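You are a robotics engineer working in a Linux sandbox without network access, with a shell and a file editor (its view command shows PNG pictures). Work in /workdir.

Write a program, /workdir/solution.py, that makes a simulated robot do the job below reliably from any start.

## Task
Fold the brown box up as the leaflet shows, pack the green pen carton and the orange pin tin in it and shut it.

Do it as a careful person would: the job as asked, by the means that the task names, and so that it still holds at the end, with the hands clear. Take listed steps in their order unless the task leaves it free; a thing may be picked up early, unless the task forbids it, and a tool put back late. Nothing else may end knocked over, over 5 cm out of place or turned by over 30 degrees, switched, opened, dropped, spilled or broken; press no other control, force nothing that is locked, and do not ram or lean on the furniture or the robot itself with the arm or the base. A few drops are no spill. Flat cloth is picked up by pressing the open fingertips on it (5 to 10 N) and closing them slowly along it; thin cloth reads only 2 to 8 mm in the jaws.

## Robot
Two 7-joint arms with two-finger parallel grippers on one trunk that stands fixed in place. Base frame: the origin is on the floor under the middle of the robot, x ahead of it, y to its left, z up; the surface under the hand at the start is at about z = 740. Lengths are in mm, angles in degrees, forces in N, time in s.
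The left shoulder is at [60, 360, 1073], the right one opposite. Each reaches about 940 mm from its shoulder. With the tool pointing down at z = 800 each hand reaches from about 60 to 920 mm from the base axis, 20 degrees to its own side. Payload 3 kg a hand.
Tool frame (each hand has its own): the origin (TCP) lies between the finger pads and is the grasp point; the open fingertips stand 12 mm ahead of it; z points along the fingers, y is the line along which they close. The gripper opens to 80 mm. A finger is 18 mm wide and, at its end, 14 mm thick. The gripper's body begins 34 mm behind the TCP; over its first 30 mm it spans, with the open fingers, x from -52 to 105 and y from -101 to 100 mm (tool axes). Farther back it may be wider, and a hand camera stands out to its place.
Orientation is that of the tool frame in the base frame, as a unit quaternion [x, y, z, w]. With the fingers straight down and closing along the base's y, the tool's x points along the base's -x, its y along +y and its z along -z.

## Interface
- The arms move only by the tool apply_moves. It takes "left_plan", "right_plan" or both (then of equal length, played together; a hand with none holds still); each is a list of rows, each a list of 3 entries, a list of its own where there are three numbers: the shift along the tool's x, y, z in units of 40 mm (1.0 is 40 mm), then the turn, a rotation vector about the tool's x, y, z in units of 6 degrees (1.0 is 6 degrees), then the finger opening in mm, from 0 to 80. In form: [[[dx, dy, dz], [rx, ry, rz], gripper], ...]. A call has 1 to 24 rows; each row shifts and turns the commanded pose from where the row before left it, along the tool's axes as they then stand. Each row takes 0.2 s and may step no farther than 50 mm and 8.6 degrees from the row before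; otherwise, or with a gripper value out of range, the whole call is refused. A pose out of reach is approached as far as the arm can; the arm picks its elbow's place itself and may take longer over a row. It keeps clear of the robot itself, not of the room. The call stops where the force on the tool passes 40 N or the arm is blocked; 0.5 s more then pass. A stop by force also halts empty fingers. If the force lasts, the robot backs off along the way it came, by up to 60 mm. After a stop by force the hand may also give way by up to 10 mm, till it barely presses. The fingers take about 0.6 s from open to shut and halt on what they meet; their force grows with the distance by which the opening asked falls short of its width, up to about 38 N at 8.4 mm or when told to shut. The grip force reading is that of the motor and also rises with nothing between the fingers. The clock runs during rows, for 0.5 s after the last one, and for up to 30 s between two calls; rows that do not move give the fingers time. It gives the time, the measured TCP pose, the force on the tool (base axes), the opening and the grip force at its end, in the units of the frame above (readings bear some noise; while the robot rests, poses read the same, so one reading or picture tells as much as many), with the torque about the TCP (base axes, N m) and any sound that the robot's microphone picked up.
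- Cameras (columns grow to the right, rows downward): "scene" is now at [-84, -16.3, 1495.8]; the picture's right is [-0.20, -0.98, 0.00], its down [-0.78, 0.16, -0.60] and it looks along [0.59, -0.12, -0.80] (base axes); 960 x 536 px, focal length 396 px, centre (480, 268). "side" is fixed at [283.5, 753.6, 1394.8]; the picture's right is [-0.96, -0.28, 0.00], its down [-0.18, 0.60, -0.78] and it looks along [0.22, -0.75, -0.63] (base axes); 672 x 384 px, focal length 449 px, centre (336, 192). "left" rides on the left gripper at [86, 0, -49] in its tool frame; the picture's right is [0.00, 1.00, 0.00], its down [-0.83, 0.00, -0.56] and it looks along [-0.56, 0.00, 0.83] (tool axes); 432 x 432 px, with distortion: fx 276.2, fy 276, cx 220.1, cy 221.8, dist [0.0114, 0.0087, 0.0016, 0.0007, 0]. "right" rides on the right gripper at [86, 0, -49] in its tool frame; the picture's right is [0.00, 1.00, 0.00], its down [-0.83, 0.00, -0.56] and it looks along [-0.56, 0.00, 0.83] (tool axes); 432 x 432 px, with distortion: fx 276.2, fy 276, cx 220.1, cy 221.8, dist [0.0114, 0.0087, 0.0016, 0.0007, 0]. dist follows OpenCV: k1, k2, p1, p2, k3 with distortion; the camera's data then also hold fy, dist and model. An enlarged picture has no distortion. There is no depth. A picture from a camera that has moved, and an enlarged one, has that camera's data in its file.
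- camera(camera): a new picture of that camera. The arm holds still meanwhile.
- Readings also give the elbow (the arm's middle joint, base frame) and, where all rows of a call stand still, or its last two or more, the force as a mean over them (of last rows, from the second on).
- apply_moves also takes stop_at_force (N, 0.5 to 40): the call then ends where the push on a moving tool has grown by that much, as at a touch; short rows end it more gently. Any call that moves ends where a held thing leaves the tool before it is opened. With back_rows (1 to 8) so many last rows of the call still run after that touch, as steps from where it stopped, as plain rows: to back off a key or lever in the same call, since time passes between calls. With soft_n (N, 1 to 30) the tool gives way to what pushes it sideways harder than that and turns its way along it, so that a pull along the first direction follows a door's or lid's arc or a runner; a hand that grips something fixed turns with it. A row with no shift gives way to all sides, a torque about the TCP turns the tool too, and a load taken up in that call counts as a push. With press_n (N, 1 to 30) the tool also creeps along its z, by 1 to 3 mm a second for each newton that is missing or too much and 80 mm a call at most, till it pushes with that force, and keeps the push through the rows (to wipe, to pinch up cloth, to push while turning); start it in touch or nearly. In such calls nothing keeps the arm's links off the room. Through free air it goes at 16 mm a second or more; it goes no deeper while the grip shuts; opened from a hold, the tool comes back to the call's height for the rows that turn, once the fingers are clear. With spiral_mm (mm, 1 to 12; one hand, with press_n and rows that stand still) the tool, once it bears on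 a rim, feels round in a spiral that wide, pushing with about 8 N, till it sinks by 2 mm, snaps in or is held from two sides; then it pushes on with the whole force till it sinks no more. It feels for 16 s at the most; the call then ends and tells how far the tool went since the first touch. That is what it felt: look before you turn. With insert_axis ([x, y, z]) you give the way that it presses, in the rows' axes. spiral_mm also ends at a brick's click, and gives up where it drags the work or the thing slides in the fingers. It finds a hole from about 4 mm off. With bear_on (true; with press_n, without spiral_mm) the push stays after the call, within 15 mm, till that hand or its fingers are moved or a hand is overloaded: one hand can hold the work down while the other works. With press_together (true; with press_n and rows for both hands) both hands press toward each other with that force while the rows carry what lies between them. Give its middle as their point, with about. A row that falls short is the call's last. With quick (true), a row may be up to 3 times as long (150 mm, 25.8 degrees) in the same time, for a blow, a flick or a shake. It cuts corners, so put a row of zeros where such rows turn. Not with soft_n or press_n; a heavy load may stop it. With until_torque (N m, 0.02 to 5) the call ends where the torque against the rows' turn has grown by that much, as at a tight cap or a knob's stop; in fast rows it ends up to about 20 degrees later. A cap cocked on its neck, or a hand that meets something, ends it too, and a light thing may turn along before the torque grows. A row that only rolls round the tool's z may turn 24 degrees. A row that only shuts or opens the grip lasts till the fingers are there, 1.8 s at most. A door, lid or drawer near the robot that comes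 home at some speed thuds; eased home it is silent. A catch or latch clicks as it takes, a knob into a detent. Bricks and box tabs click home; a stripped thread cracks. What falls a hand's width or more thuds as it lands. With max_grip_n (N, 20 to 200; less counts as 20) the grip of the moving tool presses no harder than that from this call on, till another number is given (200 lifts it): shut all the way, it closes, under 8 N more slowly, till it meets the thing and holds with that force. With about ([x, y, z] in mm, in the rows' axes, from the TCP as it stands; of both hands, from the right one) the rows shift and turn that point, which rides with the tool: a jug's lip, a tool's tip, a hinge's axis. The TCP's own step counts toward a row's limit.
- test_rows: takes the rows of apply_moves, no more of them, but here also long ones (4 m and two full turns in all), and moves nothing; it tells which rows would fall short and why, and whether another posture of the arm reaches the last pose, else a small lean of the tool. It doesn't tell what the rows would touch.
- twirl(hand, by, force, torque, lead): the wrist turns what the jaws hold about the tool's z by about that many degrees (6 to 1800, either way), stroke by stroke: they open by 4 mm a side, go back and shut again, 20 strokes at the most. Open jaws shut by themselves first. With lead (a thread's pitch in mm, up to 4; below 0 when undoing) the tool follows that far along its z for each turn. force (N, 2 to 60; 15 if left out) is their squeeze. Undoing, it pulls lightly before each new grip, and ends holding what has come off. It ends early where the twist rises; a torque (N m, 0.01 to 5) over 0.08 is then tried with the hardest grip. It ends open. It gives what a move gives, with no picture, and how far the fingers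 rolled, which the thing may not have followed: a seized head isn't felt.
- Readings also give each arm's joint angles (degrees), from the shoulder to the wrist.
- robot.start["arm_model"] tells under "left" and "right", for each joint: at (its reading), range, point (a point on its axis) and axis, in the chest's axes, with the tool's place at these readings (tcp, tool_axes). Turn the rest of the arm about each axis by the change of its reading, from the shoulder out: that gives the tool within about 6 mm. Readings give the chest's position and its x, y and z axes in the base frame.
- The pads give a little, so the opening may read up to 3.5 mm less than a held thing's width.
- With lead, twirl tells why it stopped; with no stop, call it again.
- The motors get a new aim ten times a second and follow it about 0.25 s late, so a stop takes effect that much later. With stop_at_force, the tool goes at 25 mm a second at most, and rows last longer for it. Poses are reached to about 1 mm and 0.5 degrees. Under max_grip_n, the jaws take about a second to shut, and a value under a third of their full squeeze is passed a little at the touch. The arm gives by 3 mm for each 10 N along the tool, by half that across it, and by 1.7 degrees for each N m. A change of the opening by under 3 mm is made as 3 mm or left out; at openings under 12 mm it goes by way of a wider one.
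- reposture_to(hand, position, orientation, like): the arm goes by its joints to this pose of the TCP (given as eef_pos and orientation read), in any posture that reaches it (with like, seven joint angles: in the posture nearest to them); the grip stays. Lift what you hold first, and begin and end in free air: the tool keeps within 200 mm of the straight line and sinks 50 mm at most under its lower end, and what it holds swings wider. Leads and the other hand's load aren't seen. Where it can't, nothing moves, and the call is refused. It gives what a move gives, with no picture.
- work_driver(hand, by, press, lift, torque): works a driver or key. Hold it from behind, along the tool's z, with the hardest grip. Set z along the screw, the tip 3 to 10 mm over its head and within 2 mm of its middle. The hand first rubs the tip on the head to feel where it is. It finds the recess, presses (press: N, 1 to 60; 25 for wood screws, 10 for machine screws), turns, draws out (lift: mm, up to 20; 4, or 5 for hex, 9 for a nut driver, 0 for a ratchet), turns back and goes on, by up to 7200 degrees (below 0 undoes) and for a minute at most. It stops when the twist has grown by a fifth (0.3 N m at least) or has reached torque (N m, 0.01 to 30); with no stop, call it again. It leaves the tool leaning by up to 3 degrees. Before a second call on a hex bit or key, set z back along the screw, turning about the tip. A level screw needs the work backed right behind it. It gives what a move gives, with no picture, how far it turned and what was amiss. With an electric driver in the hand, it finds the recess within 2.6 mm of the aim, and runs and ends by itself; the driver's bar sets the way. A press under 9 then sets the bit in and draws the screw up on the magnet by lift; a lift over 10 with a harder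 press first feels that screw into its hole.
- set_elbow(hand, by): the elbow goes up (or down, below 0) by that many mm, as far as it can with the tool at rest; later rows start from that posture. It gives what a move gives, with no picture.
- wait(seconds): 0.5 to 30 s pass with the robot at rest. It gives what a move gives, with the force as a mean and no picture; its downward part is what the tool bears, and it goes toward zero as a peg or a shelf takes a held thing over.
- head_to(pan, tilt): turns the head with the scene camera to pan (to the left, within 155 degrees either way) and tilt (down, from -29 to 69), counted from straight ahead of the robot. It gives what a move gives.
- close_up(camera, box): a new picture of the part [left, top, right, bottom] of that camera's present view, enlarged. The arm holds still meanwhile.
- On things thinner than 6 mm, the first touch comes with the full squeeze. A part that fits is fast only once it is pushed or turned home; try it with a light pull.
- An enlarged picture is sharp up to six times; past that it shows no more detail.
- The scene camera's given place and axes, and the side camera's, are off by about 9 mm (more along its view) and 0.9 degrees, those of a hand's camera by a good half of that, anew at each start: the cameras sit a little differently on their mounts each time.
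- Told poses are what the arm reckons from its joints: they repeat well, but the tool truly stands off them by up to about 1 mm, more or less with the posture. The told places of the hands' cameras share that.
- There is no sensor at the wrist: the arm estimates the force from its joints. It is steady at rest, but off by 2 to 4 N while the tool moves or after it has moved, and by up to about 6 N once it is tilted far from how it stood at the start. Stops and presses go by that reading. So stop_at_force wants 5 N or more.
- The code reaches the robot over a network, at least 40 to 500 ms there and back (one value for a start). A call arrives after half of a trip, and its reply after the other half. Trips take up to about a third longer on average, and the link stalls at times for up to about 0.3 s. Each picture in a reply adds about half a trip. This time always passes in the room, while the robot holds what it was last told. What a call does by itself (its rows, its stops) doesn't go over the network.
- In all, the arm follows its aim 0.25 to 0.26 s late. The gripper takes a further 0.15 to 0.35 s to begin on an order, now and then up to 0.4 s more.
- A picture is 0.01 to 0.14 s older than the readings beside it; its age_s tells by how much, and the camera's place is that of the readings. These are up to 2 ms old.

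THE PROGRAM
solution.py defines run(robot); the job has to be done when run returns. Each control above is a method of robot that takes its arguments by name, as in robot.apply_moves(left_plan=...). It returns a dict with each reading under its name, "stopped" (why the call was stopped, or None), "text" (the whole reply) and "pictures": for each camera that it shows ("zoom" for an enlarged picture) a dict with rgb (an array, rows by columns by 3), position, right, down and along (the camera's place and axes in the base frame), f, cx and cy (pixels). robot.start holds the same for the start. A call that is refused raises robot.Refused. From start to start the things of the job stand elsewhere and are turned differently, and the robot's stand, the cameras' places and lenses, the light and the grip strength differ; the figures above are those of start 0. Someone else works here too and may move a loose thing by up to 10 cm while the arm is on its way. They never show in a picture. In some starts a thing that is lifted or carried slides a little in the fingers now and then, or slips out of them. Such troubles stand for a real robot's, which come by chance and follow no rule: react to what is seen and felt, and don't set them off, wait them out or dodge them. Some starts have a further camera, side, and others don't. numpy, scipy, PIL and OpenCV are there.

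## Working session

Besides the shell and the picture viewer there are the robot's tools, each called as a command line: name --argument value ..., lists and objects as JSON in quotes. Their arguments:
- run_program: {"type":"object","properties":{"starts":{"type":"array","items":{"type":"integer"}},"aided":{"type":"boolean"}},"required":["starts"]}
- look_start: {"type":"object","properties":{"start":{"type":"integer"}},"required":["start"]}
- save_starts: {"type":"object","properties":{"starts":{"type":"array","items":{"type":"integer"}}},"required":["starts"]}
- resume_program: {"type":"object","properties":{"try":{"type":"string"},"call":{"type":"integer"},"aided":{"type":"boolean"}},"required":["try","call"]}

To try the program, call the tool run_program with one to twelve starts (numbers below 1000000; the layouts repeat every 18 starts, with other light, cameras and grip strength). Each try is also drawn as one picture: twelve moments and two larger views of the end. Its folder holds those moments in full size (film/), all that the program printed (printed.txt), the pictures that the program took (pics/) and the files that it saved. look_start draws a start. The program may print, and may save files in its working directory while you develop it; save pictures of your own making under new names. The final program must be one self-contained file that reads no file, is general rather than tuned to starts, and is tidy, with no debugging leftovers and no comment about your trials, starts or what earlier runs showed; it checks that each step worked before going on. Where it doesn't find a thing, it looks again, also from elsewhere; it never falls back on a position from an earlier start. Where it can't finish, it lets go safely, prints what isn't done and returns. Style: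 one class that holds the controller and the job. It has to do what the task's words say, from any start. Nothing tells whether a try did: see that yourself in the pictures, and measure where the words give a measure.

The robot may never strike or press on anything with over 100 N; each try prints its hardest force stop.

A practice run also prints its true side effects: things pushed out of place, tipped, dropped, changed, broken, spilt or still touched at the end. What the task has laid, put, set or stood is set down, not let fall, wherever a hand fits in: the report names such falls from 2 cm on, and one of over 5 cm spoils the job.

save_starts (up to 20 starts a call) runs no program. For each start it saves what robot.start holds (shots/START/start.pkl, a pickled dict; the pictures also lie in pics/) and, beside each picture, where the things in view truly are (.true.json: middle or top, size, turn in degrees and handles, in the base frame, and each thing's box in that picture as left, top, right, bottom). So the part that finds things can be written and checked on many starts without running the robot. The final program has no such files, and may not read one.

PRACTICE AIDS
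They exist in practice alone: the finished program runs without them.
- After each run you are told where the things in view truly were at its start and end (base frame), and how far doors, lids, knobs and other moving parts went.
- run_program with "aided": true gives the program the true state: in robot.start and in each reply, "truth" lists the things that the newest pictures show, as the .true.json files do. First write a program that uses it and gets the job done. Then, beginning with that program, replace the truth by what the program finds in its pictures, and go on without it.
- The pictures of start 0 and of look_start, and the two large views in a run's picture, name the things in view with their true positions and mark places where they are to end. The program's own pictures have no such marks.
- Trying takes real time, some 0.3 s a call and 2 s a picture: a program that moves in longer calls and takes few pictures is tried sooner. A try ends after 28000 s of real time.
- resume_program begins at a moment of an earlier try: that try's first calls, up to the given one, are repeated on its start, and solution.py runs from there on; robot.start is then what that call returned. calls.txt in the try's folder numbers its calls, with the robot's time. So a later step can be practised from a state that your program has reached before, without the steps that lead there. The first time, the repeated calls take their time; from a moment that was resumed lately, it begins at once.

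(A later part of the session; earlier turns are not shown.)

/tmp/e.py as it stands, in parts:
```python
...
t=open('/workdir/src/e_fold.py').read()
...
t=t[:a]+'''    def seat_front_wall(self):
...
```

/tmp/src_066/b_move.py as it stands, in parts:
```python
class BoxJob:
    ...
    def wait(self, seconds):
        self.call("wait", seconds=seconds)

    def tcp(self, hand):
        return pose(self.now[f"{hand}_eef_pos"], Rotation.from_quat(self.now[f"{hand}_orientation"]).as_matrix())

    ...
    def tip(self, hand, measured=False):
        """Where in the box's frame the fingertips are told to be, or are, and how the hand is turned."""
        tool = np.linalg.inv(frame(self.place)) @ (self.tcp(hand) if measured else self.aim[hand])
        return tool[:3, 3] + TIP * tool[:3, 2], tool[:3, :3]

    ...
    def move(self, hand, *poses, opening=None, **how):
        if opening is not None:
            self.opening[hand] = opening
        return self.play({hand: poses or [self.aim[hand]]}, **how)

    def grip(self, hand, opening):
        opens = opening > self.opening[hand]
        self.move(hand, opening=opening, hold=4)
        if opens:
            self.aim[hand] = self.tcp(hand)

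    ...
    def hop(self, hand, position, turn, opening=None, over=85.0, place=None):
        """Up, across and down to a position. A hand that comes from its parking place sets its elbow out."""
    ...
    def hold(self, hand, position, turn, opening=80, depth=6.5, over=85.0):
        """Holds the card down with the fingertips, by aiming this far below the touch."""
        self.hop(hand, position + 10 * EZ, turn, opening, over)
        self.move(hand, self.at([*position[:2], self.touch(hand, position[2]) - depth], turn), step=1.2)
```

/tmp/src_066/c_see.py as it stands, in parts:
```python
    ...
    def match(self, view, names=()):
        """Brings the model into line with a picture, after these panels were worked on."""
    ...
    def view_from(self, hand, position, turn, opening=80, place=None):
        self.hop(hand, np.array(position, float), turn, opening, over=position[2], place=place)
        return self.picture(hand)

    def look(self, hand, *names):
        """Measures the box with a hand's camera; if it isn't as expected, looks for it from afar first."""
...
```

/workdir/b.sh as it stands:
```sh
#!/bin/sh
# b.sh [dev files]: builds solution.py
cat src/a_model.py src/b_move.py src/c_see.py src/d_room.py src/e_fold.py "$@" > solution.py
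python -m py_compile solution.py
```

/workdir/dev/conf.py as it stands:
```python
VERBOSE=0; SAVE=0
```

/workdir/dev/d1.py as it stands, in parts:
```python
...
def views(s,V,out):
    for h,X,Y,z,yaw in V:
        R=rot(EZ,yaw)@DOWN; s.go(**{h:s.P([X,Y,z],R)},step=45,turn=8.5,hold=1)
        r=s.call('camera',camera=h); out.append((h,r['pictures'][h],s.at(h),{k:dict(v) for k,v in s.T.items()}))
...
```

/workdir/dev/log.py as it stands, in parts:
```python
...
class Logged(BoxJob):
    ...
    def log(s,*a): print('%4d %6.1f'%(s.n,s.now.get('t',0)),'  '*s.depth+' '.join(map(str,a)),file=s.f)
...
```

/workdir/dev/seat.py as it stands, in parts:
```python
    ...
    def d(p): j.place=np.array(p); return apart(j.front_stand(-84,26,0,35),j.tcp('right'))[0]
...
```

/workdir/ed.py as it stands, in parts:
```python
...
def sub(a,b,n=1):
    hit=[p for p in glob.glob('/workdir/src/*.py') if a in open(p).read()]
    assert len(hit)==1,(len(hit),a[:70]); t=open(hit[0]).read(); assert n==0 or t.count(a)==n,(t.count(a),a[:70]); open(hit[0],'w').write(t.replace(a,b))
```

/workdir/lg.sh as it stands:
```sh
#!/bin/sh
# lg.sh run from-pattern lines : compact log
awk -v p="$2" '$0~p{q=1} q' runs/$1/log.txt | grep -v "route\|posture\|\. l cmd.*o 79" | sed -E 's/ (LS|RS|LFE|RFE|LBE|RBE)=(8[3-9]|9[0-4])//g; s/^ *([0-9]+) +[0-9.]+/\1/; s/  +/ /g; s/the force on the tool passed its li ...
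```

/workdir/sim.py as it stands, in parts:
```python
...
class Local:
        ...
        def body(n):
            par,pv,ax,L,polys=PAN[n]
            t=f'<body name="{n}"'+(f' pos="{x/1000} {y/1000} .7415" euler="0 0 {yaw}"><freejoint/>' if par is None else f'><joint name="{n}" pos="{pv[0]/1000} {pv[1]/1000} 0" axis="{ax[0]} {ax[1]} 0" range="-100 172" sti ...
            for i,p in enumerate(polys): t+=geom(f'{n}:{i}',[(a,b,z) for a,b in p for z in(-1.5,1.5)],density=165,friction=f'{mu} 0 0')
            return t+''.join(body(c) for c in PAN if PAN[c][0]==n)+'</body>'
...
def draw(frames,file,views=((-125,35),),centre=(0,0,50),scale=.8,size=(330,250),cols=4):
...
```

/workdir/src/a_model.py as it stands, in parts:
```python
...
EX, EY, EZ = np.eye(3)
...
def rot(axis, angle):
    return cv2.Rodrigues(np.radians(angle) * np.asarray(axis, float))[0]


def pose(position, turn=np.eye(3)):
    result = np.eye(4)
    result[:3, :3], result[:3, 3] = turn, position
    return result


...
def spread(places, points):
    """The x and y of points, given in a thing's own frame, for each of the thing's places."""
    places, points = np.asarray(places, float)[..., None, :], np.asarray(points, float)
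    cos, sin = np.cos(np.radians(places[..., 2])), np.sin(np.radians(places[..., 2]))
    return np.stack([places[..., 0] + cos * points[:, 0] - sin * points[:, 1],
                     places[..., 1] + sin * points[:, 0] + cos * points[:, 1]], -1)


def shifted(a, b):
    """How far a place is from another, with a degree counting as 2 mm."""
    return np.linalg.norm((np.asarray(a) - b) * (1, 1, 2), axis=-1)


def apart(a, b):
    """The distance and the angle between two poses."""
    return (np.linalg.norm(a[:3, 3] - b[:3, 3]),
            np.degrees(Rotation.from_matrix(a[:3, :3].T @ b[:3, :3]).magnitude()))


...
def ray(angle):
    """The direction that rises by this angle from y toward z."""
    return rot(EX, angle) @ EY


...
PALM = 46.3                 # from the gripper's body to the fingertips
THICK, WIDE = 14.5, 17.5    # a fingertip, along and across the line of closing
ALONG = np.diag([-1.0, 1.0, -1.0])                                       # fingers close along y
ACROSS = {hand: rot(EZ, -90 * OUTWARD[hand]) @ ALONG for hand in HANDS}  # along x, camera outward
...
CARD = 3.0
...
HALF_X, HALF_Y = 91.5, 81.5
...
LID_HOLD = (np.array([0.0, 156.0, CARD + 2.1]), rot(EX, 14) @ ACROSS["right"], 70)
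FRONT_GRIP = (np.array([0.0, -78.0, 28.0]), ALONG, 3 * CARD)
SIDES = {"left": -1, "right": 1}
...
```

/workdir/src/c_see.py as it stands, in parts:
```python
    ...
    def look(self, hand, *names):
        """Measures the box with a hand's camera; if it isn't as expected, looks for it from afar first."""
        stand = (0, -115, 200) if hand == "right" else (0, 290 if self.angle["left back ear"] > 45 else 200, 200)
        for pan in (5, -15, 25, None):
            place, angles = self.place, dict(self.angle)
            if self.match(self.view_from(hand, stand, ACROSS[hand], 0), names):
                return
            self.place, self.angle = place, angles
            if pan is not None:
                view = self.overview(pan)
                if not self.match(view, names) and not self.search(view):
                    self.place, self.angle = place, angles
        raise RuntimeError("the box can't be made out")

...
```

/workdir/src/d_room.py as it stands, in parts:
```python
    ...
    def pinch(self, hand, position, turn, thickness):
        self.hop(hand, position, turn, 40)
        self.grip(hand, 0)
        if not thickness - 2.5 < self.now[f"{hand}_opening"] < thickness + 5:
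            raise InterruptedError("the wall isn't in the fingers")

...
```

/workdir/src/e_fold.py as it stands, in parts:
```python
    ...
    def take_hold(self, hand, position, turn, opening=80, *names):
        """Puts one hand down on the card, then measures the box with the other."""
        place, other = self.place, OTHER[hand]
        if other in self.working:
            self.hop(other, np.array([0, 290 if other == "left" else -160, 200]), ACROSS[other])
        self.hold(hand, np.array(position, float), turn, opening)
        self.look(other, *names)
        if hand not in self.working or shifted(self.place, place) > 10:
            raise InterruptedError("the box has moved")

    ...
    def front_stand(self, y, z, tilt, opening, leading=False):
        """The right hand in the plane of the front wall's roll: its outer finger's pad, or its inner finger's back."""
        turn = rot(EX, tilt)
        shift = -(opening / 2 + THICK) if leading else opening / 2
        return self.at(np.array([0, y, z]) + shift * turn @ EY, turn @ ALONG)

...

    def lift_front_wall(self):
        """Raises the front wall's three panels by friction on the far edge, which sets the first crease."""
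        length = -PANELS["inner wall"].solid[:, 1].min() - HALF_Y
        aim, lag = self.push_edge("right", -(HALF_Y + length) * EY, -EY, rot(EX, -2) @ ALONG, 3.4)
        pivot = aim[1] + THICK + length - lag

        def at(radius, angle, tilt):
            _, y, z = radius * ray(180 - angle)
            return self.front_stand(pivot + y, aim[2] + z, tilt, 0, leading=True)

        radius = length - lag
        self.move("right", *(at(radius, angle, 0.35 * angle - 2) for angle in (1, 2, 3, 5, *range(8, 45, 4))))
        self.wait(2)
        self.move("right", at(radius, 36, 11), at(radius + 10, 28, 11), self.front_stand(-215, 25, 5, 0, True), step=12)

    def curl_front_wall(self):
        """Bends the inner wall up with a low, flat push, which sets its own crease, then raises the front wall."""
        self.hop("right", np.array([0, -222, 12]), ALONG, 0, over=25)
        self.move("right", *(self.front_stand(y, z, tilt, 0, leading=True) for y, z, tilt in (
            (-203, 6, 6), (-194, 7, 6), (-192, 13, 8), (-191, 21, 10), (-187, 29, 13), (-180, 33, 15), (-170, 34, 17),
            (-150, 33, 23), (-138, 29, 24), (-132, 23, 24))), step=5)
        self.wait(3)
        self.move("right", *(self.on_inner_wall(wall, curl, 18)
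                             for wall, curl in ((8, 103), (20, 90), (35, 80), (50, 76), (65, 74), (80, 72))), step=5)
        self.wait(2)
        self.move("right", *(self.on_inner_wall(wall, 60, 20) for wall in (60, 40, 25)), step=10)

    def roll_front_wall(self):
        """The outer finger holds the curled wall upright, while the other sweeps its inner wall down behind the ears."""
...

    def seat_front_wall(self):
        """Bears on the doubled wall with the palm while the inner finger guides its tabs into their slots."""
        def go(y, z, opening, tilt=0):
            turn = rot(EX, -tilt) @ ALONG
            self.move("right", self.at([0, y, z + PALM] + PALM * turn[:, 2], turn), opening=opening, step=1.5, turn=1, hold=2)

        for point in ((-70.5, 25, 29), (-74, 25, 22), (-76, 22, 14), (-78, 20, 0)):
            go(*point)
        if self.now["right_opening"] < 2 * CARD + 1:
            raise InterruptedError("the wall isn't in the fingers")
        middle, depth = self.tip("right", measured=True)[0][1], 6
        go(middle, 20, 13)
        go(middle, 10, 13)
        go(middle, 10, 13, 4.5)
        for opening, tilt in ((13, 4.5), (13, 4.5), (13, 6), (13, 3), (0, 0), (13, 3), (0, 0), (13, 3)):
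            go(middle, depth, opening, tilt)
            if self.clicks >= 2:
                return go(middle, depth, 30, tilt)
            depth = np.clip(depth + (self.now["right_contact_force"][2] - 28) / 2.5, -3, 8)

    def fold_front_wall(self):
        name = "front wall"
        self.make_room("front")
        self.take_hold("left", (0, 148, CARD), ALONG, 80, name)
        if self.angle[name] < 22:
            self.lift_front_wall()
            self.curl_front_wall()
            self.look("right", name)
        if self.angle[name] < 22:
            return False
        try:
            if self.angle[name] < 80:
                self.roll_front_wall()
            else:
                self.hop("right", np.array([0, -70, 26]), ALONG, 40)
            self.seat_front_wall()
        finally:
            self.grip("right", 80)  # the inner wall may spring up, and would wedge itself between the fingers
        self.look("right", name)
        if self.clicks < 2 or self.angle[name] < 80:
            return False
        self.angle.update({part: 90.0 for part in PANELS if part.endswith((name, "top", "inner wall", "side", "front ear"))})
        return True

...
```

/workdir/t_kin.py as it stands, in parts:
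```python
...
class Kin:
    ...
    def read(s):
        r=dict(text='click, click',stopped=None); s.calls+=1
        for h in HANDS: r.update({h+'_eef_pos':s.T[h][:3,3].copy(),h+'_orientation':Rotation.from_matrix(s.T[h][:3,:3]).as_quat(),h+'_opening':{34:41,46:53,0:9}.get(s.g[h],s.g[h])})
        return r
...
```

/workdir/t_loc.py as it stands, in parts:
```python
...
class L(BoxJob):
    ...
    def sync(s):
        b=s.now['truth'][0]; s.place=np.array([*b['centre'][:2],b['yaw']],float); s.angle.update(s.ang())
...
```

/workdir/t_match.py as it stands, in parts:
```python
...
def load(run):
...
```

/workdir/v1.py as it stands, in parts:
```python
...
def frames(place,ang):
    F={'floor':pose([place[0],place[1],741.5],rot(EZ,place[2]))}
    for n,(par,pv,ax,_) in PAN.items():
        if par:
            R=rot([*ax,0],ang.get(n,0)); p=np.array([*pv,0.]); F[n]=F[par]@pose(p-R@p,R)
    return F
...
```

```bash
cd /workdir && cat t_loc.py; cat > t_c1.py <<'EOF'
from t_loc import *
def old(j):
    j.hop("right", np.array([0, -222, 12]), ALONG, 0, over=25)
    j.move("right", *(j.front_stand(y, z, tilt, 0, leading=True) for y, z, tilt in (
        (-203, 6, 6), (-194, 7, 6), (-192, 13, 8), (-191, 21, 10), (-187, 29, 13), (-180, 33, 15), (-170, 34, 17),
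        (-150, 33, 23), (-138, 29, 24), (-132, 23, 24))), step=5)
def new(j,top=34,t0=0,t1=-12,pen=4,t2=10,zt=8,rmin=76,a2=24):
    j.hop("right", np.array([0, -222, 12]), ALONG, 0, over=25)
    R=114.8-pen; h=23.5-zt
    P=[(R+10,11,t0),(R,11,t0)]+[(R,a,t0+(t1-t0)*(a-11)/(top-11)) for a in np.linspace(11,top,6)[1:]]
    P+=[(r,top+(a2-top)*u,t1+(t2-t1)*u) for u in np.linspace(0,1,6)[1:] for r in [R+(rmin-R)*u]]
    def at(r,a,t):
        _,y,z=np.array([0,-HALF_Y,CARD/2])+r*ray(180-a)+h*ray(t-90)
        return j.front_stand(y,z,t,0,leading=True)
    j.move("right",*[at(*p) for p in P],j.front_stand(-138,25,22,0,True),j.front_stand(-132,23,24,0,True),step=5,turn=3)
def trial(f='old',err=0,fw=11,kw={},film=0,**k):
    A={**{f'{x} side':88 for x in SIDES},**{f'{x} front ear':90 for x in SIDES},'front wall':fw}
    r=sim.Local(500,80,0,angles=A,kin=False,**k); j=L(r); j.working={'left','right'}; j.quiet=True; j.sync()
    j.hold('left',np.array([0,148,CARD]),ALONG); j.sync(); j.place=j.place+(0,err,0); old=r.run; peak=[0,0]; tr=[]
    def ang(): return [round(np.degrees(r.d.joint(n).qpos[0])) for n in('front wall','wall top','inner wall')]
    def run(*a,**kk):
        x=old(*a,**kk); peak[:]=np.maximum(peak,[np.linalg.norm(r.F['right']),r.d.body('floor').xpos[1]*1000-80]).round().astype(int).tolist(); tr.append((*ang(),round(np.linalg.norm(r.F['right'])))); return x
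    r.run=run
    if film: r.film=film; r.f0=-int(r.d.time/film)-int(3/film)
    try: globals()[f](j,**kw)
    except InterruptedError as e: print('STOP')
    print(f,kw,'err',err,'fw',fw,k or '','->',ang(),'F%d slide%d'%tuple(peak),flush=True)
    if film: print(' '.join('%d/%d/%d:%d'%t for t in tr if t[3]>0))
    return r
def go(k): trial(**k)
if __name__=='__main__':
    from multiprocessing import Pool
    Pool(2).map(go,eval(sys.argv[1]),1)
EOF
nproc; time python t_c1.py "[dict(f=f,err=e,fw=w) for f in ('old','new') for e in (-3,0,3) for w in (9,13)]"
```

```text
import sys,numpy as np
import sim
exec(open('solution.py').read())
np.set_printoptions(precision=1,suppress=True,linewidth=200)
def short(n): return ''.join(w[0] for w in n.split()).upper()
class L(BoxJob):
    quiet=False
    def ang(s): return {t['name'][10:]:t['now'] for t in s.now['truth'] if 'now' in t}
    def play(s,paths,**k):
        try: return super().play(paths,**k)
        finally:
            a=s.ang(); last=s.__dict__.setdefault('last',{}); ch={n:v for n,v in a.items() if abs(v-last.get(n,0))>2.5}; last.update(ch); h=list(paths)[-1]
            if not s.quiet:
                print('%5.1f'%s.now['t'],h[0],s.tip(h)[0],np.round(s.now[h+'_contact_force']),' '.join('%s=%.0f'%(short(n),v) for n,v in ch.items()),s.now['text']); s.robot.snap(); s.robot.report()
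    def sync(s):
        b=s.now['truth'][0]; s.place=np.array([*b['centre'][:2],b['yaw']],float); s.angle.update(s.ang())
    def look(s,*a): s.sync()
def front(side=83,ear=97,err=(0,0,0),quiet=False,**k):
    r=sim.Local(500,80,0,angles={**{f'{x} side':side for x in SIDES},**{f'{x} front ear':ear for x in SIDES}},kin=False,**k); j=L(r); j.working={'left','right'}; j.quiet=True; j.sync()
    j.hold('left',np.array([0,148,CARD]),ALONG); j.quiet=quiet; j.place=j.place+err
    try:
        j.lift('right','inner wall',ALONG); j.roll_front_wall(); a=j.ang(); print(side,ear,err,k,[round(a[n]) for n in('front wall','wall top','inner wall','left front ear','left side')],end=' '); j.seat_front_wall()
    except InterruptedError: print('stop')
    a=j.ang(); print(j.clicks,[round(a[n]) for n in('front wall','wall top','inner wall','left front ear','left side')]); return r
if __name__=='__main__':
    r=front(); sim.draw(r.frames[4:24],'m0.png',views=((180,0),),centre=(0,-110,55),scale=1.3,size=(300,200),cols=4)
2
old {} err -3 fw 9  -> [0, 29, 70] F16 slide2
old {} err -3 fw 13  -> [0, 29, 69] F18 slide2
old {} err 0 fw 9  -> [0, 32, 78] F16 slide1
old {} err 0 fw 13  -> [0, 31, 78] F16 slide1
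old {} err 3 fw 13  -> [0, 33, 86] F15 slide1
old {} err 3 fw 9  -> [0, 31, 87] F15 slide1
new {} err -3 fw 13  -> [4, 36, 59] F35 slide1
new {} err -3 fw 9  -> [3, 34, 61] F36 slide1
new {} err 0 fw 9  -> [5, 41, 60] F36 slide2
new {} err 0 fw 13  -> [5, 43, 59] F35 slide1
new {} err 3 fw 9  -> [5, 47, 60] F32 slide3
new {} err 3 fw 13  -> [5, 50, 59] F32 slide2
real	0m35.249s
user	1m7.225s
sys	0m0.244s
```

```bash
cd /workdir && cat > dev/curl.py <<'EOF'

PLACES_=[(499.1,-123.8,-0.5),(545.6,65.1,-5.2),(488.6,109.2,-18.7),(502.2,118.9,0.6)]
def run(robot):
    global VERBOSE
    VERBOSE=1
    j=Logged(robot); j.working={'left','right'}; j.opening={'left':80,'right':0}
    def d(p): j.place=np.array(p); return apart(j.front_stand(-215,25,5,0,True),j.tcp('right'))[0]
    j.place=np.array(min(PLACES_,key=d))
    j.aim={'left':pose([0,0,-6.4])@j.tcp('left'),'right':j.front_stand(-215,25,5,0,True)}
    mv=j.move
    def move(hand,*poses,**k):
        for p in poses or [j.aim[hand]]:
            mv(hand,p,**k); f=j.fresh
            j.log('#',[round(f[n]['now']) for n in('front wall','wall top','inner wall') if n in f],f['brown box']['centre'],np.round(j.now['left_contact_force']))
    j.move=move
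    try: j.curl_front_wall()
    except Exception: print(traceback.format_exc()[-500:])
EOF
./b.sh dev/log.py dev/curl.py
```

```text
(no output)
```

resume_program --try "066_start8" --call 146 --aided true

```text
start 8: the program ran to its end; ended at 319 s after 24 calls; force stops 0; side effects: sbox back is still touched; sbox lid is still touched; picture: runs/068_start8/film.png
truly, at the start (base frame, mm): brown box middle [538.0, 124.0, 742.0], turned -23.0 degrees; green pen carton middle [481.0, -225.0, 749.0], turned 102.0 degrees; brown box inside top [539.0, 125.0, 743.0], turned -23.0 degrees; orange pin tin middle [741.0, -204.0, 749.0], turned 16.0 degrees; brown box inner wall middle [471.0, -33.0, 742.0], turned to 0.0 degrees (shut 90.0, open 0.0); brown box wall top middle [483.0, -5.0, 742.0], turned to -0.0 degrees (shut 90.0, open 0.0); brown box right front ear middle [606.0, -22.0, 742.0], turned to 0.0 degrees (shut 90.0, open 0.0); brown box front wall middle [495.0, 23.0, 742.0], turned to 0.0 degrees (shut 90.0, open 0.0); brown box back wall middle [581.0, 224.0, 742.0], turned to -0.1 degrees (shut 90.0, open 0.0); brown box left side middle [428.0, 170.0, 742.0], turned to -0.0 degrees (shut 90.0, open 0.0); brown box left back ear middle [470.0, 269.0, 742.0], turned to -0.0 degrees (shut 90.0, open 0.0); brown box right side middle [648.0, 77.0, 742.0], turned to -0.0 degrees (shut 90.0, open 0.0); brown box right back ear middle [690.0, 176.0, 742.0], turned to -0.0 degrees (shut 90.0, open 0.0); brown box left front ear middle [386.0, 71.0, 742.0], turned to -0.0 degrees (shut 90.0, open 0.0); brown box lid middle [621.0, 320.0, 742.0], turned to 0.1 degrees (shut 90.0, open 0.0); brown box left lid wing middle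 [523.0, 365.0, 742.0], turned to -0.0 degrees (shut 90.0, open 0.0)
truly, at the end (base frame, mm): brown box middle [500.0, -123.0, 741.0], turned 0.0 degrees; green pen carton middle [790.0, -275.0, 749.0], turned 0.0 degrees; brown box inside top [500.0, -122.0, 743.0], turned 0.0 degrees; orange pin tin middle [741.0, -204.0, 749.0], turned 16.0 degrees; brown box inner wall middle [500.0, -261.0, 796.0], turned to 55.0 degrees (shut 90.0, open 0.0); brown box wall top middle [500.0, -258.0, 767.0], turned to 7.0 degrees (shut 90.0, open 0.0); brown box back wall middle [501.0, -14.0, 741.0], turned to -0.0 degrees (shut 90.0, open 0.0); brown box front wall middle [500.0, -230.0, 753.0], turned to 25.7 degrees (shut 90.0, open 0.0); brown box lid middle [502.0, 90.0, 741.0], turned to 0.0 degrees (shut 90.0, open 0.0); brown box left front ear middle [437.0, -201.0, 770.0], turned to 89.7 degrees (shut 90.0, open 0.0); brown box right front ear middle [564.0, -202.0, 771.0], turned to 90.1 degrees (shut 90.0, open 0.0); brown box right back ear middle [602.0, -17.0, 768.0], turned to -14.0 degrees (shut 90.0, open 0.0); brown box left back ear middle [399.0, -17.0, 768.0], turned to -19.2 degrees (shut 90.0, open 0.0); brown box left lid wing middle [394.0, 94.0, 742.0], turned to 0.2 degrees (shut 90.0, open 0.0); brown box right lid wing middle [610.0, 93.0, 742.0], turned to 0.5 degrees (shut 90.0, open 0.0); brown box lid flap middle [502.0, 189.0, 741.0], turned to 0.0 degrees (shut 90.0, open 0.0)
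truly, parts that move: brown box inner wall turns from 90 (shut) to 0 (open) degrees: 0 at the start, 0 to 99.3 on the way, 55 at the end; brown box wall top turns from 90 (shut) to 0 (open) degrees: -0 at the start, -0 to 20.5 on the way, 7 at the end; brown box right front ear turns from 90 (shut) to 0 (open) degrees: 0 at the start, -32.5 to 154.4 on the way, 90.1 at the end; brown box front wall turns from 90 (shut) to 0 (open) degrees: 0 at the start, -0.1 to 65.2 on the way, 25.7 at the end; brown box back wall turns from 90 (shut) to 0 (open) degrees: -0.1 at the start, -0.3 to 3.2 on the way, -0 at the end; brown box left side turns from 90 (shut) to 0 (open) degrees: -0 at the start, -0 to 150.4 on the way, 87.3 at the end; brown box left back ear turns from 90 (shut) to 0 (open) degrees: -0 at the start, -42.4 to -0 on the way, -19.2 at the end; brown box right side turns from 90 (shut) to 0 (open) degrees: -0 at the start, -0 to 148.1 on the way, 86.1 at the end
```

```bash
cd /workdir; r=$(ls runs | tail -1); ./lg.sh $r "curl" 90 110 | grep -v "held thing\| ~ " | sed 's/ o 0.*//' | paste - - | cut -c1-150
```

```text
0 > curl_front_wall	1 . r cmd [ -0. -229.4 25. ] off [ 0.6 -0.1 0.9] a0.4 F [-2. -1. -1.]
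1 # [12, 1, 1] [500.0, -124.0, 741.0] [-2. 5. 19.]	2 . r cmd [ -0. -222. 25.] off [-0.1 -0.2 -0.1] a0.1 F [-1. -0. -0.]
2 # [12, 1, 1] [500.0, -124.0, 741.0] [-2. 5. 19.]	3 . r cmd [ -0. -222. 12.] off [ 0.1 -0.1 0.5] a0.1 F [-2. -0. 1.]
3 # [12, 1, 1] [500.0, -124.0, 741.0] [-2. 5. 19.]	4 . r cmd [ -0. -217.4 4.5] off [ 1.1 -0.1 0.5] a0.2 F [-2. 1. -0.]
4 # [12, 1, 1] [500.0, -124.0, 741.0] [-2. 5. 20.]	5 . r cmd [ 0. -208.4 5.5] off [1.1 0.1 0.4] a0.2 F [-3. 0. 0.]
5 # [12, 1, 1] [500.0, -124.0, 741.0] [-2. 5. 19.]	6 . r cmd [ -0. -206.4 11. ] off [ 1. -0.7 0.3] a0.2 F [-2. -1. -0.]
6 # [12, 1, 1] [500.0, -124.0, 741.0] [-2. 5. 19.]	7 . r cmd [ -0. -205.3 18.5] off [ 0.5 -0.8 0.3] a0.1 F [-2. 1. -0.]
7 # [13, 1, 1] [500.0, -124.0, 741.0] [-1. 4. 18.]	8 . r cmd [ -0. -201.1 25.7] off [ 0.9 -1.5 1. ] a0.2 F [ 0. -4. 0.]
8 # [17, 1, 1] [500.0, -124.0, 741.0] [-2. 5. 19.]	9 . r cmd [ 0. -194. 29.2] off [ 1.1 -5.2 1.4] a0.4 F [ -5. -12. 4.]
9 # [17, 3, 3] [500.0, -124.0, 741.0] [-2. 6. 19.]	10 . r cmd [ -0. -183.9 29.8] off [ 1.5 -2.8 2.1] a0.2 F [-1. -7. 3.]
10 # [0, 20, 30] [500.0, -123.0, 741.0] [-1. 6. 20.]	11 . r cmd [ -0. -163.3 27.3] off [ 1.2 -4.1 4. ] a0.3 F [ -6. -11. 11.]
11 # [0, 17, 53] [501.0, -123.0, 741.0] [-1. 7. 19.]	12 . r cmd [ -0. -151.2 23.1] off [ 1.1 -1.8 1.8] a0.4 F [-2. -5. 6.]
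12 # [0, 18, 78] [501.0, -123.0, 741.0] [-1. 7. 19.]	13 . r cmd [ -0. -145.2 17.1] off [ 1.4 -1.3 2.6] a0.4 F [-1. -3. 6.]
13 # [0, 15, 98] [501.0, -123.0, 741.0] [-1. 7. 20.]	15 . r cmd [ -0. -149.3 25.2] off [ 1.1 -0.6 0.4] a0.2 F [-1. -3. 1.]
15 # [5, 12, 87] [501.0, -123.0, 741.0] [-1. 6. 19.]	16 . r cmd [ -0. -146.1 37.1] off [ 1.1 -0.7 0.6] a0.2 F [-2. -1. -1.]
16 # [16, 12, 79] [500.0, -123.0, 742.0] [-1. 6. 19.]	17 . r cmd [ -0. -136.9 50.1] off [ 1. -0.7 -0.2] a0.2 F [ 0. -2. -1.]
17 # [24, 12, 82] [500.0, -123.0, 744.0] [-1. 6. 19.]	18 . r cmd [ -0. -122.5 59.8] off [ 0.7 -1.7 0.4] a0.2 F [-2. -2. -1.]
18 # [34, 14, 88] [500.0, -123.0, 746.0] [-1. 6. 19.]	19 . r cmd [ -0. -105.5 65.3] off [ 0.5 -0.8 0.2] a0.2 F [-2. -3. 0.]
19 # [52, 14, 84] [500.0, -123.0, 744.0] [-1. 6. 19.]	20 . r cmd [ -0. -87.5 66.2] off [ 0.6 -1.4 0.7] a0.1 F [-3. -3. 4.]
20 # [65, 12, 80] [500.0, -123.0, 741.0] [-1. 6. 19.]	22 . r cmd [ 0. -114.8 68.1] off [ 0.6 -0.1 0.4] a0.2 F [-2. -0. 0.]
22 # [47, 10, 72] [500.0, -123.0, 741.0] [-1. 7. 19.]	23 . r cmd [ -0. -138.4 56.9] off [ 0.4 -0.9 0.8] a0.2 F [-1. -2. 1.]
23 # [29, 9, 69] [500.0, -123.0, 741.0] [-1. 6. 20.]	24 . r cmd [ -0. -152.7 43.5] off [ 0.5 -0. 0.5] a0.2 F [-1. 0. -2.]
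24 # [26, 7, 55] [500.0, -123.0, 741.0] [-1. 6. 19.]	
```

```bash
cd /workdir && cat > t_c2.py <<'EOF'
from t_loc import *
PATH={
'A':[(-203,6,6),(-194,7,6),(-192,13,8),(-191,21,10),(-187,29,13),(-180,33,15),(-170,34,17),(-150,33,23),(-138,29,24),(-132,23,24)],
'B':[(-203,6,6),(-189,7,6),(-187,13,8),(-185,21,10),(-181,29,13),(-174,32,15),(-165,33,17),(-150,33,23),(-138,29,24),(-132,23,24)],
'C':[(-203,6,3),(-190,7,3),(-189,13,3),(-187,21,3),(-184,27,3),(-177,28,3),(-168,27,3),(-156,26,6),(-144,25,14),(-132,23,24)],
'D':[(-203,6,3),(-190,7,3),(-189,13,3),(-187,21,3),(-184,25,3),(-178,23,3),(-170,22,3),(-158,23,6),(-146,23,14),(-132,20,24)],
'E':[(-203,10,0),(-191,13,0),(-189,21,0),(-187,28,0),(-184,31,0),(-178,29,0),(-170,29,0),(-158,32,0),(-144,33,8),(-132,23,24)],
}
exec(open('/tmp/paths.py').read())
def trial(f='A',err=0,fw=11,mult=(1,1,1),film=0,**k):
    A={**{f'{x} side':88 for x in SIDES},**{f'{x} front ear':90 for x in SIDES},'front wall':fw}
    r=sim.Local(500,80,0,angles=A,kin=False,**k); r.k0[:3]*=mult; j=L(r); j.working={'left','right'}; j.quiet=True; j.sync()
    j.hold('left',np.array([0,148,CARD]),ALONG); j.sync(); j.place=j.place+(0,err,0); old=r.run; peak=[0,0]; tr=[]
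    def ang(): return [round(np.degrees(r.d.joint(n).qpos[0])) for n in('front wall','wall top','inner wall')]
    def run(*a,**kk):
        x=old(*a,**kk); peak[:]=np.maximum(peak,[np.linalg.norm(r.F['right']),r.d.body('floor').xpos[1]*1000-80]).round().astype(int).tolist(); tr.append((*ang(),round(np.linalg.norm(r.F['right'])))); return x
    r.run=run
    j.hop("right", np.array([0, -222, 12]), ALONG, 0, over=25)
    if film: r.film=film; r.f0=-int(r.d.time/film)
    try: j.move("right", *(j.front_stand(y, z, tilt, 0, leading=True) for y, z, tilt in PATH[f]), step=4,turn=3)
    except InterruptedError as e: print('STOP')
    if film: print(' '.join('%d/%d/%d:%d'%t for t in tr if t[3]>0)); sim.draw(r.frames[2:14],'m0.png',views=((180,0),),centre=(0,-145,45),scale=1.7,size=(270,180),cols=4)
    return '%2d/%2d/%2d F%2d'%(*ang(),peak[0])
def go(k): return trial(**k)
CASES=[dict(),dict(muf=.8),dict(mult=(1.2,.85,1)),dict(mult=(1.2,.85,1),muf=.8),dict(mult=(1.1,.8,1.1),err=2),dict(err=-2,fw=13)]
if __name__=='__main__':
    from multiprocessing import Pool
    for f in sys.argv[1].split(','): print(f,*Pool(2).map(go,[dict(f=f,**c) for c in CASES],1),sep=' | ',flush=True)
EOF
echo > /tmp/paths.py; time python t_c2.py A,B,C,D,E
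```

```text
A |  0/33/77 F16 |  7/52/38 F18 |  0/83/16 F14 |  7/74/12 F15 |  0/92/12 F13 |  0/31/71 F17
B |  0/33/77 F16 |  5/55/41 F16 |  0/83/16 F14 |  7/75/12 F15 |  0/90/12 F14 |  0/34/71 F16
C |  0/32/77 F25 |  0/39/69 F23 |  0/68/35 F29 |  7/68/21 F26 |  0/89/13 F31 |  0/29/75 F24
D |  0/24/84 F28 |  0/31/76 F27 |  0/60/44 F32 |  6/59/27 F30 |  0/87/14 F34 |  0/24/78 F28
E |  0/22/87 F20 |  0/27/81 F19 |  0/61/43 F22 |  0/76/23 F20 |  0/89/13 F23 |  0/24/79 F17
real	1m33.906s
user	3m4.384s
sys	0m0.310s
```

```bash
cd /workdir && for r in runs/05[3-9]_* runs/06[016]_*; do [ -f $r/log.txt ] && echo $r $(grep -A6 "> curl_front_wall" $r/log.txt | grep "~" | head -1 | sed -E 's/.*~//'); done | awk 'NF>1' | cut -c6-70; cat > t_s1.py <<'EOF'
from t_loc import *
exec(open('/tmp/seat.py').read())
def trial(pre=(46,32,8),mult=(1.1,.85,1),err=0,grip=30,verbose=0,kw={},**k):
    A={**{f'{x} side':88 for x in SIDES},**{f'{x} front ear':90 for x in SIDES}}; A.update(zip(('front wall','wall top','inner wall'),pre))
    r=sim.Local(500,80,0,angles=A,kin=False,**k); r.k0[:3]*=mult; r.m.actuator_forcerange[:]=(-grip,grip); j=L(r); j.working={'left','right'}; j.quiet=True; j.sync()
    j.hold('left',np.array([0,148,CARD]),ALONG); j.sync(); j.place=j.place+(0,err,0); o=[]
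    def ang(): return [round(np.degrees(r.d.joint(n).qpos[0])) for n in('front wall','wall top','inner wall')]
    def note(t=''): o.append('%s%d/%d/%d o%.0f F%.0f;'%(t,*ang(),j.now['right_opening'],j.now['right_contact_force'][2]))
    try:
        j.roll_front_wall(); note('roll '); mv=j.move
        def move(*a,**kk): mv(*a,**kk); note()
        j.move=move; seat(j,**kw)
    except InterruptedError as e: note('STOP '+str(e)[:9])
    print(pre,mult,err,k or '',kw or '','clicks',j.clicks,'\n   ',*o[:1],*o[4:],flush=True)
def go(k): trial(**k)
if __name__=='__main__':
    from multiprocessing import Pool
    Pool(2).map(go,eval(sys.argv[1]),1)
EOF
cat > /tmp/seat.py <<'EOF'
def seat(self,shear=0,piv=17):
        def go(y, z, opening, tilt=0, pivot=46.3):
            turn = rot(EX, -tilt) @ ALONG
            self.move("right", self.at([0, y, z + pivot] + pivot * turn[:, 2], turn), opening=opening, step=1.5, turn=1, hold=2)
        for point in ((-70.5, 25, 29), (-74, 25, 22), (-76, 22, 14), (-78, 20, 0)):
            go(*point)
        if shear and self.now["right_opening"]>11:
            go(-77,22,0,-shear,piv); go(-78,22,0)
        middle, depth = self.tip("right", measured=True)[0][1], 6
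        go(middle, 20, 13)
        go(middle, 10, 13)
        go(middle, 10, 13, 4.5)
        for opening, tilt in ((13, 4.5), (13, 4.5), (13, 6), (13, 3)):
            go(middle, depth, opening, tilt)
            if self.clicks >= 2: return
            depth = np.clip(depth + (self.now["right_contact_force"][2] - 28) / 2.5, -3, 8)
EOF
time python t_s1.py "[dict(mu=m,kw=dict(shear=s)) for m in (.5,.9) for s in (0,10)]"
```

```text
054_start9 FW=-0 IW=98 WT=20
055_start10 IW=9 WT=73
057_start10 FW=-0 IW=52 WT=57 [496. 80. 1. 0.]
057_start12 FW=-0 IW=98 WT=18
057_start17 FW=3 IW=88 WT=20 [510. 81. 2. 0.]
057_start6 FW=-0 IW=97 WT=16
059_start0 IW=55 WT=19 [491. -62. -7. 0.]
059_start10 IW=26 WT=48
059_start17 [550. 77. -4. 0.]
059_start2 FW=15 IW=53 WT=17 [434. 43. -13. 0.]
059_start6 FW=-0 IW=94 WT=24
059_start8 FW=-0 IW=93 WT=16 [ 498. -123. -1. 0.]
061_start0 FW=3 IW=88 WT=19 [494. -63. -6. 0.]
061_start17 FW=16 IW=51 WT=18 [548. 70. -4. 0.]
061_start6 FW=-0 IW=97 WT=19
061_start8 FW=5 IW=94 WT=20 [ 499. -125. -1. 0.]
066_start0 FW=4 IW=83 WT=30
066_start10 FW=12 IW=16 WT=57
066_start17 FW=16 IW=48 WT=10 [549. 79. -5. 0.]
066_start3 FW=6 [494. 120. -19. 0.]
066_start5 FW=4 IW=92 WT=20
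066_start8 FW=15 IW=50 WT=14 [ 502. -112. -1. 0.]
(46, 32, 8) (1.1, 0.85, 1) 0 {'mu': 0.5} {'shear': 0} clicks 0 
    roll 90/97/42 o35 F6; 89/86/81 o16 F14; 89/85/83 o17 F11; 89/83/86 o17 F24; 89/79/94 o16 F15; 89/77/97 o16 F18; 89/77/97 o15 F28; 89/77/98 o16 F28; 89/77/98 o15 F29;
(46, 32, 8) (1.1, 0.85, 1) 0 {'mu': 0.5} {'shear': 10} clicks 2 
    roll 90/97/42 o35 F6; 89/86/81 o16 F14; 89/79/93 o14 F7; 90/90/91 o9 F2; 90/90/90 o13 F-0; 90/90/90 o13 F4; 90/91/90 o14 F5; 90/91/90 o13 F15;
(46, 32, 8) (1.1, 0.85, 1) 0 {'mu': 0.9} {'shear': 0} clicks 0 
    roll 90/97/42 o35 F6; 89/87/80 o17 F14; 89/85/83 o17 F11; 89/83/86 o17 F24; 89/79/93 o17 F16; 89/77/97 o16 F18; 89/77/97 o15 F28; 89/77/98 o16 F28; 89/77/98 o15 F29;
(46, 32, 8) (1.1, 0.85, 1) 0 {'mu': 0.9} {'shear': 10} clicks 0 
    roll 90/97/42 o35 F6; 89/87/80 o17 F14; 89/80/92 o14 F7; 89/74/103 o11 F5; 89/74/103 o13 F-0; 89/75/101 o13 F9; 89/75/101 o14 F9; 89/75/101 o14 F18; 89/75/101 o14 F28; 89/75/102 o14 F28; 89/75/101 o13 F29;
real	0m22.428s
user	0m41.789s
sys	0m0.116s
```

```bash
cd /workdir && cat > /tmp/seat.py <<'EOF'
def seat(self,shear=12,piv=17,back=0):
        def go(y, z, opening, tilt=0, pivot=46.3):
            turn = rot(EX, tilt) @ ALONG
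            self.move("right", self.at([0, y, z + pivot] + pivot * turn[:, 2], turn), opening=opening, step=1.5, turn=1.5, hold=2)
        for point in ((-70.5, 25, 29), (-74, 25, 22), (-76, 22, 14)):
            go(*point)
        for _ in range(2):
            go(-78, 20, 0)
            for _ in range(3):
                if self.now["right_opening"]>10.3:
                    go(-77,22,0,shear,piv); go(-78,22,0,back,piv)
            middle, depth = self.tip("right", measured=True)[0][1], 10
            go(middle, 20, 13)
            go(middle, 10, 13)
            for tilt in (4.5,4.5,4.5,6):
                go(middle, depth, 13, -tilt)
                if self.clicks >= 2: return
                depth = np.clip(depth + np.clip((self.now["right_contact_force"][2] - 28) / 2.5,-4.5,4), -3, 10)
            go(middle,20,13)
EOF
time python t_s1.py "[dict(mu=m,err=e,kw=k) for m in (.9,) for e in (-1.5,1.5) for k in (dict(),dict(shear=16),dict(piv=35))]"
```

```text
(46, 32, 8) (1.1, 0.85, 1) -1.5 {'mu': 0.9}  clicks 2 
    roll 90/97/43 o35 F6; 88/86/82 o16 F13; 88/80/91 o14 F6; 89/74/102 o11 F6; 89/74/104 o12 F4; 89/78/103 o9 F2; 90/90/90 o13 F-0; 90/90/90 o13 F4; 90/91/90 o14 F5;
(46, 32, 8) (1.1, 0.85, 1) -1.5 {'mu': 0.9} {'shear': 16} clicks 2 
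    roll 90/97/43 o35 F6; 88/86/82 o16 F13; 88/80/91 o16 F6; 89/74/102 o11 F5; 89/74/104 o14 F4; 89/77/103 o9 F2; 90/90/90 o13 F-0; 90/90/90 o13 F4; 90/91/90 o14 F5;
(46, 32, 8) (1.1, 0.85, 1) -1.5 {'mu': 0.9} {'piv': 35} clicks 2 
    roll 90/97/43 o35 F6; 88/86/82 o16 F13; 89/80/90 o14 F5; 89/75/101 o11 F6; 89/74/104 o12 F3; 89/77/104 o9 F2; 90/90/90 o13 F-0; 90/90/90 o13 F4; 90/91/90 o14 F5;
(46, 32, 8) (1.1, 0.85, 1) 1.5 {'mu': 0.9}  clicks 2 
    roll 89/96/41 o36 F7; 89/88/78 o17 F15; 88/82/88 o15 F8; 89/76/98 o12 F6; 89/75/102 o13 F4; 89/73/106 o10 F3; 89/73/106 o13 F-0; 89/74/104 o13 F9; 89/74/104 o14 F9; 89/74/104 o14 F20; 89/75/104 o14 F28; 89/75/104 o14 F28; 89/73/104 o13 F0; 89/77/104 o9 F1; 90/90/90 o13 F-0; 90/90/90 o13 F4; 90/91/90 o14 F5;
(46, 32, 8) (1.1, 0.85, 1) 1.5 {'mu': 0.9} {'shear': 16} clicks 2 
    roll 89/96/41 o36 F7; 89/88/78 o17 F15; 88/83/86 o16 F7; 89/76/98 o12 F6; 89/74/102 o14 F4; 89/73/106 o9 F3; 89/73/106 o13 F-0; 89/73/104 o13 F9; 89/74/104 o14 F9; 89/74/104 o14 F20; 89/74/104 o14 F28; 89/75/104 o14 F28; 89/73/104 o13 F0; 89/76/104 o9 F1; 90/90/90 o13 F-0; 90/90/90 o13 F4; 90/91/90 o14 F5;
(46, 32, 8) (1.1, 0.85, 1) 1.5 {'mu': 0.9} {'piv': 35} clicks 2 
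    roll 89/96/41 o36 F7; 89/88/78 o17 F15; 89/83/87 o15 F7; 89/77/97 o13 F6; 89/75/101 o13 F4; 89/73/106 o10 F4; 89/73/105 o13 F-0; 89/74/104 o13 F9; 89/74/104 o14 F9; 89/74/104 o14 F20; 89/75/103 o14 F28; 89/75/103 o14 F28; 89/73/103 o13 F0; 89/77/104 o9 F1; 90/90/90 o13 F-0; 90/90/90 o13 F4; 90/91/90 o14 F5;
real	0m42.143s
user	1m21.072s
sys	0m0.095s
```

```bash
cd /workdir && cat > /tmp/e.py <<'EOF'
from ed import sub
t=open('/workdir/src/e_fold.py').read()
a=t.index('    def seat_front_wall'); b=t.index('    def fold_front_wall')
t=t[:a]+'''    def seat_front_wall(self):
        """Pinches the doubled wall, then bears on it with the palm while the inner finger guides its tabs home."""
        def go(y, z, opening, tilt=0):
            turn = rot(EX, tilt) @ ALONG
            self.move("right", self.at([0, y, z + PALM] + PALM * turn[:, 2], turn),
                      opening=opening, step=1.5, turn=1.5, hold=2)

        for point in ((-70.5, 25, 29), (-74, 25, 22), (-76, 22, 14)):
            go(*point)
        for _ in range(4):
            go(-78.5, 20, 0)
            if self.now["right_opening"] < 2 * CARD + 1:
                raise InterruptedError("the wall isn't in the fingers")
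            for _ in range(3):
                if self.now["right_opening"] > 3 * CARD + 1:  # the tabs stick on the floor; a roll lifts them
                    go(-83, 22, 0, 12)
                    go(-78.5, 22, 0)
            middle, height = self.tip("right", measured=True)[0][1], 10
            go(middle, 20, 13)
            go(middle, height, 13)
            for tilt in (-4.5, -4.5, -4.5, -6, -3):
                go(middle, height, 13, tilt)
                height = np.clip(height - min(4.5, (30 - self.now["right_contact_force"][2]) / 2.5), -3, 10)
            if self.clicks >= 2:
                return self.wait(3)
            go(middle, 20, 13)

'''+t[b:]
open('/workdir/src/e_fold.py','w').write(t)
sub('''        pivot = aim[1] + THICK + length - lag

        def at(radius, angle, tilt):
            _, y, z = radius * ray(180 - angle)
            return self.front_stand(pivot + y, aim[2] + z, tilt, 0, leading=True)

        radius = length - lag
''','''        radius = length - lag
        self.place = np.append(spread(self.place, [(0, aim[1] + THICK + radius + HALF_Y)])[0], self.place[2])

        def at(radius, angle, tilt):
            _, y, z = radius * ray(180 - angle)
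            return self.front_stand(y - HALF_Y, aim[2] + z, tilt, 0, leading=True)

''')
sub('''        self.move("right", *(self.front_stand(y, z, tilt, 0, leading=True) for y, z, tilt in (
            (-203, 6, 6), (-194, 7, 6), (-192, 13, 8), (-191, 21, 10), (-187, 29, 13), (-180, 33, 15), (-170, 34, 17),
            (-150, 33, 23), (-138, 29, 24), (-132, 23, 24))), step=5)
''','''        for step, points in ((4, [(-203, 6, 4), (-191, 7, 4), (-190, 13, 4), (-188, 21, 5), (-185, 29, 6)]),
                             (1.2, [(-178, 32, 7), (-168, 32, 8)]),
                             (4, [(-154, 33, 12), (-141, 30, 20), (-133, 23, 24)])):
            self.move("right", *(self.front_stand(y, z, tilt, 0, leading=True) for y, z, tilt in points), step=step)
''')
sub('''        if self.angle[name] < 22:
            self.lift_front_wall()
            self.curl_front_wall()
            self.look("right", name)
        if self.angle[name] < 22:
            return False
''','''        if self.slope() < 40:
            self.lift_front_wall()
            self.curl_front_wall()
            self.look("right", name)
        if self.slope() < 40:
            return False
''')
sub('''    def lift_front_wall(self):''','''    def slope(self):
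        return self.angle["front wall"] + self.angle["wall top"] + self.angle["inner wall"]

    def lift_front_wall(self):''')
sub('''        stand = (0, -115, 200) if hand == "right" else (0, 290 if self.angle["left back ear"] > 45 else 200, 200)
        for pan in (5, -15, 25, None):
            place, angles = self.place, dict(self.angle)
            if self.match(self.view_from(hand, stand, ACROSS[hand], 0), names):
                return
''','''        stand = (0, -115, 200) if hand == "right" else (0, 290 if self.angle["left back ear"] > 45 else 200, 200)
        holder = self.working - {hand}
        for pan in (5, -15, 25, None):
            place, angles = self.place, dict(self.angle)
            if self.match(self.view_from(hand, stand, ACROSS[hand], 0), names):
                if holder - self.working:
                    raise InterruptedError("the other hand had to let go")
                return
''')
sub('''        if hand not in self.working or shifted(self.place, place) > 10:''','''        if shifted(self.place, place) > 10:''')
sub('''        self.grip(hand, 0)
        if not thickness - 2.5 < self.now[f"{hand}_opening"] < thickness + 5:
''','''        self.grip(hand, thickness - 3)
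        if not thickness - 2 < self.now[f"{hand}_opening"] < thickness + 5:
''')
sub('''FRONT_GRIP = (np.array([0.0, -78.0, 28.0]), ALONG, 3 * CARD)''','''FRONT_GRIP = (np.array([0.0, -78.5, 17.0]), ALONG, 3 * CARD)''')
EOF
PYTHONPATH=. python /tmp/e.py && ./b.sh && cat >> /tmp/paths.py <<'EOF'
PATH['F']=[(-203, 6, 4), (-190, 7, 4), (-189, 13, 4), (-187, 21, 5), (-184, 29, 6),(-177, 32, 7), (-167, 32, 8),(-153, 33, 12), (-140, 30, 20), (-132, 23, 24)]
EOF
python t_c2.py F; cat t_show.py
```

```text
F |  0/28/82 F16 |  0/36/74 F14 |  0/82/19 F17 |  3/81/15 F13 |  0/90/12 F16 |  0/28/77 F16
from t_match import *
ims=[]
for spec in sys.argv[1:]:
    run,n=spec.split(':'); a=[a for a in load(run) if a[1]==int(n)][0]; j,v,ok,e,ea=one(a,np.zeros(3))
    pic=a[3]; im=cv2.undistort(pic['rgb'],v.lens,np.asarray(pic['dist'],float))[...,::-1].copy()
    for p in j.contour(v)[2]: cv2.circle(im,tuple(p.astype(int)),1,(0,0,255),-1)
    j.place=a[5]; j.angle.update(a[6])
    for p in j.contour(v)[2]: cv2.circle(im,tuple(p.astype(int)),1,(255,255,0),-1)
    cv2.putText(im,spec[4:],(3,14),0,.5,(0,255,255)); ims.append(im)
cv2.imwrite('m0.png',np.hstack(ims))
```

```bash
cd /workdir && cat t_match.py; python - <<'EOF'
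import pickle,cv2,numpy as np
V=pickle.load(open('runs/066_start0/views.pkl','rb'))
print([(v[0],v[1]) for v in V if v[0]>300])
ims=[v[2]['rgb'][...,::-1] for v in V if v[0] in (382,404)]
V=pickle.load(open('runs/066_start17/views.pkl','rb'))
ims+=[V[-1][2]['rgb'][...,::-1]]
cv2.imwrite('m0.png',np.hstack(ims))
EOF
```

```text
import pickle,sys,re,glob,time,numpy as np,cv2
exec(open('solution.py').read())
np.set_printoptions(precision=1,suppress=True,linewidth=220)
class Fake:
    def __init__(s): s.start=pickle.load(open('shots/0/start.pkl','rb'))
def load(run):
    V=pickle.load(open(f'runs/{run}/views.pkl','rb')); S=sorted(glob.glob(f'runs/{run}/state*.pkl'),key=lambda f:int(re.findall(r'\d+',f)[-1]))
    mount=pickle.load(open(S[-1],'rb'))['mount']; L=open(f'runs/{run}/log.txt').read().split('\n')
    ms={int(l.split()[0]) for l in L if ' match ' in l}; out=[]; T={}
    for n,cam,pic,fresh,place,angle in V:
        T.update({k:t['now'] for k,t in fresh.items() if k in angle})
        if n in ms and cam!='scene' and 'brown box' in fresh:
            true={k:t['now'] for k,t in fresh.items() if k in angle}
            names=[k for k in true if abs(true[k]-angle[k])>13]
            if any(k in names for k in('front wall','wall top','inner wall')) or 20<true.get('front wall',0)<80: names=['front wall']+[k for k in names if k not in('front wall','wall top','inner wall')]
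            if angle['inner wall']==90: names=[k for k in names if k!='front wall']
            out.append((run,n,cam,pic,mount,truth_pose(fresh),true,place,angle,names))
    return out
def one(a,shift):
    run,n,cam,pic,mount,tp,true,place,angle,names=a
    j=BoxJob(Fake0); j.mount=mount; j.place=place+shift; j.angle=dict(angle); v=develop(cam,pic); ok=j.match(v,names)
    return j,v,ok,j.place-tp,{k:j.angle[k]-true[k] for k in true}
def go(a):
    o=[];bad=0;t=time.time()
    for sh in SH:
        j,v,ok,e,ea=one(a,np.array(sh,float)); curl=ea.get('wall top',0)+ea.get('inner wall',0)
        ea={k:x for k,x in ea.items() if k not in('wall top','inner wall')}; ea['curl']=curl if 'front wall' in a[-1] else 0
        w=max(ea,key=lambda k:abs(ea[k])); wrong=abs(e*(1,1,2)).max()>3.2 or abs(ea[w])>13
        o.append((ok,wrong,'%s%s %s=%.0f'%('' if ok else 'NO ',e,short(w),ea[w])))
    if any(w or not k for k,w,_ in o): print(a[0][4:],a[1],a[2][0],[short(n) for n in a[-1]],' | '.join(s if (w or not k) else '.' for k,w,s in o),flush=True)
    return [(k,w) for k,w,_ in o],(time.time()-t)/len(SH)
Fake0=Fake()
SH=[(0,0,0),(0,12,0),(-8,-10,2)]
if __name__=='__main__':
    from multiprocessing import Pool
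    A=sum((load(r) for r in sys.argv[1:]),[]); R=Pool(2).map(go,A,1); M=np.array([r for r,_ in R])
    print(len(A),'accepted wrong',(M[...,0]&M[...,1]).sum(0),'rejected',(~M[...,0]).sum(0),'time',np.mean([t for _,t in R]))
[(307, 'left'), (311, 'scene'), (315, 'left'), (320, 'right'), (326, 'left'), (345, 'left'), (350, 'right'), (352, 'right'), (363, 'right'), (366, 'right'), (368, 'right'), (379, 'right'), (382, 'right'), (404, 'right'), (426, 'right'), (448, 'right'), (470, 'right')]
```

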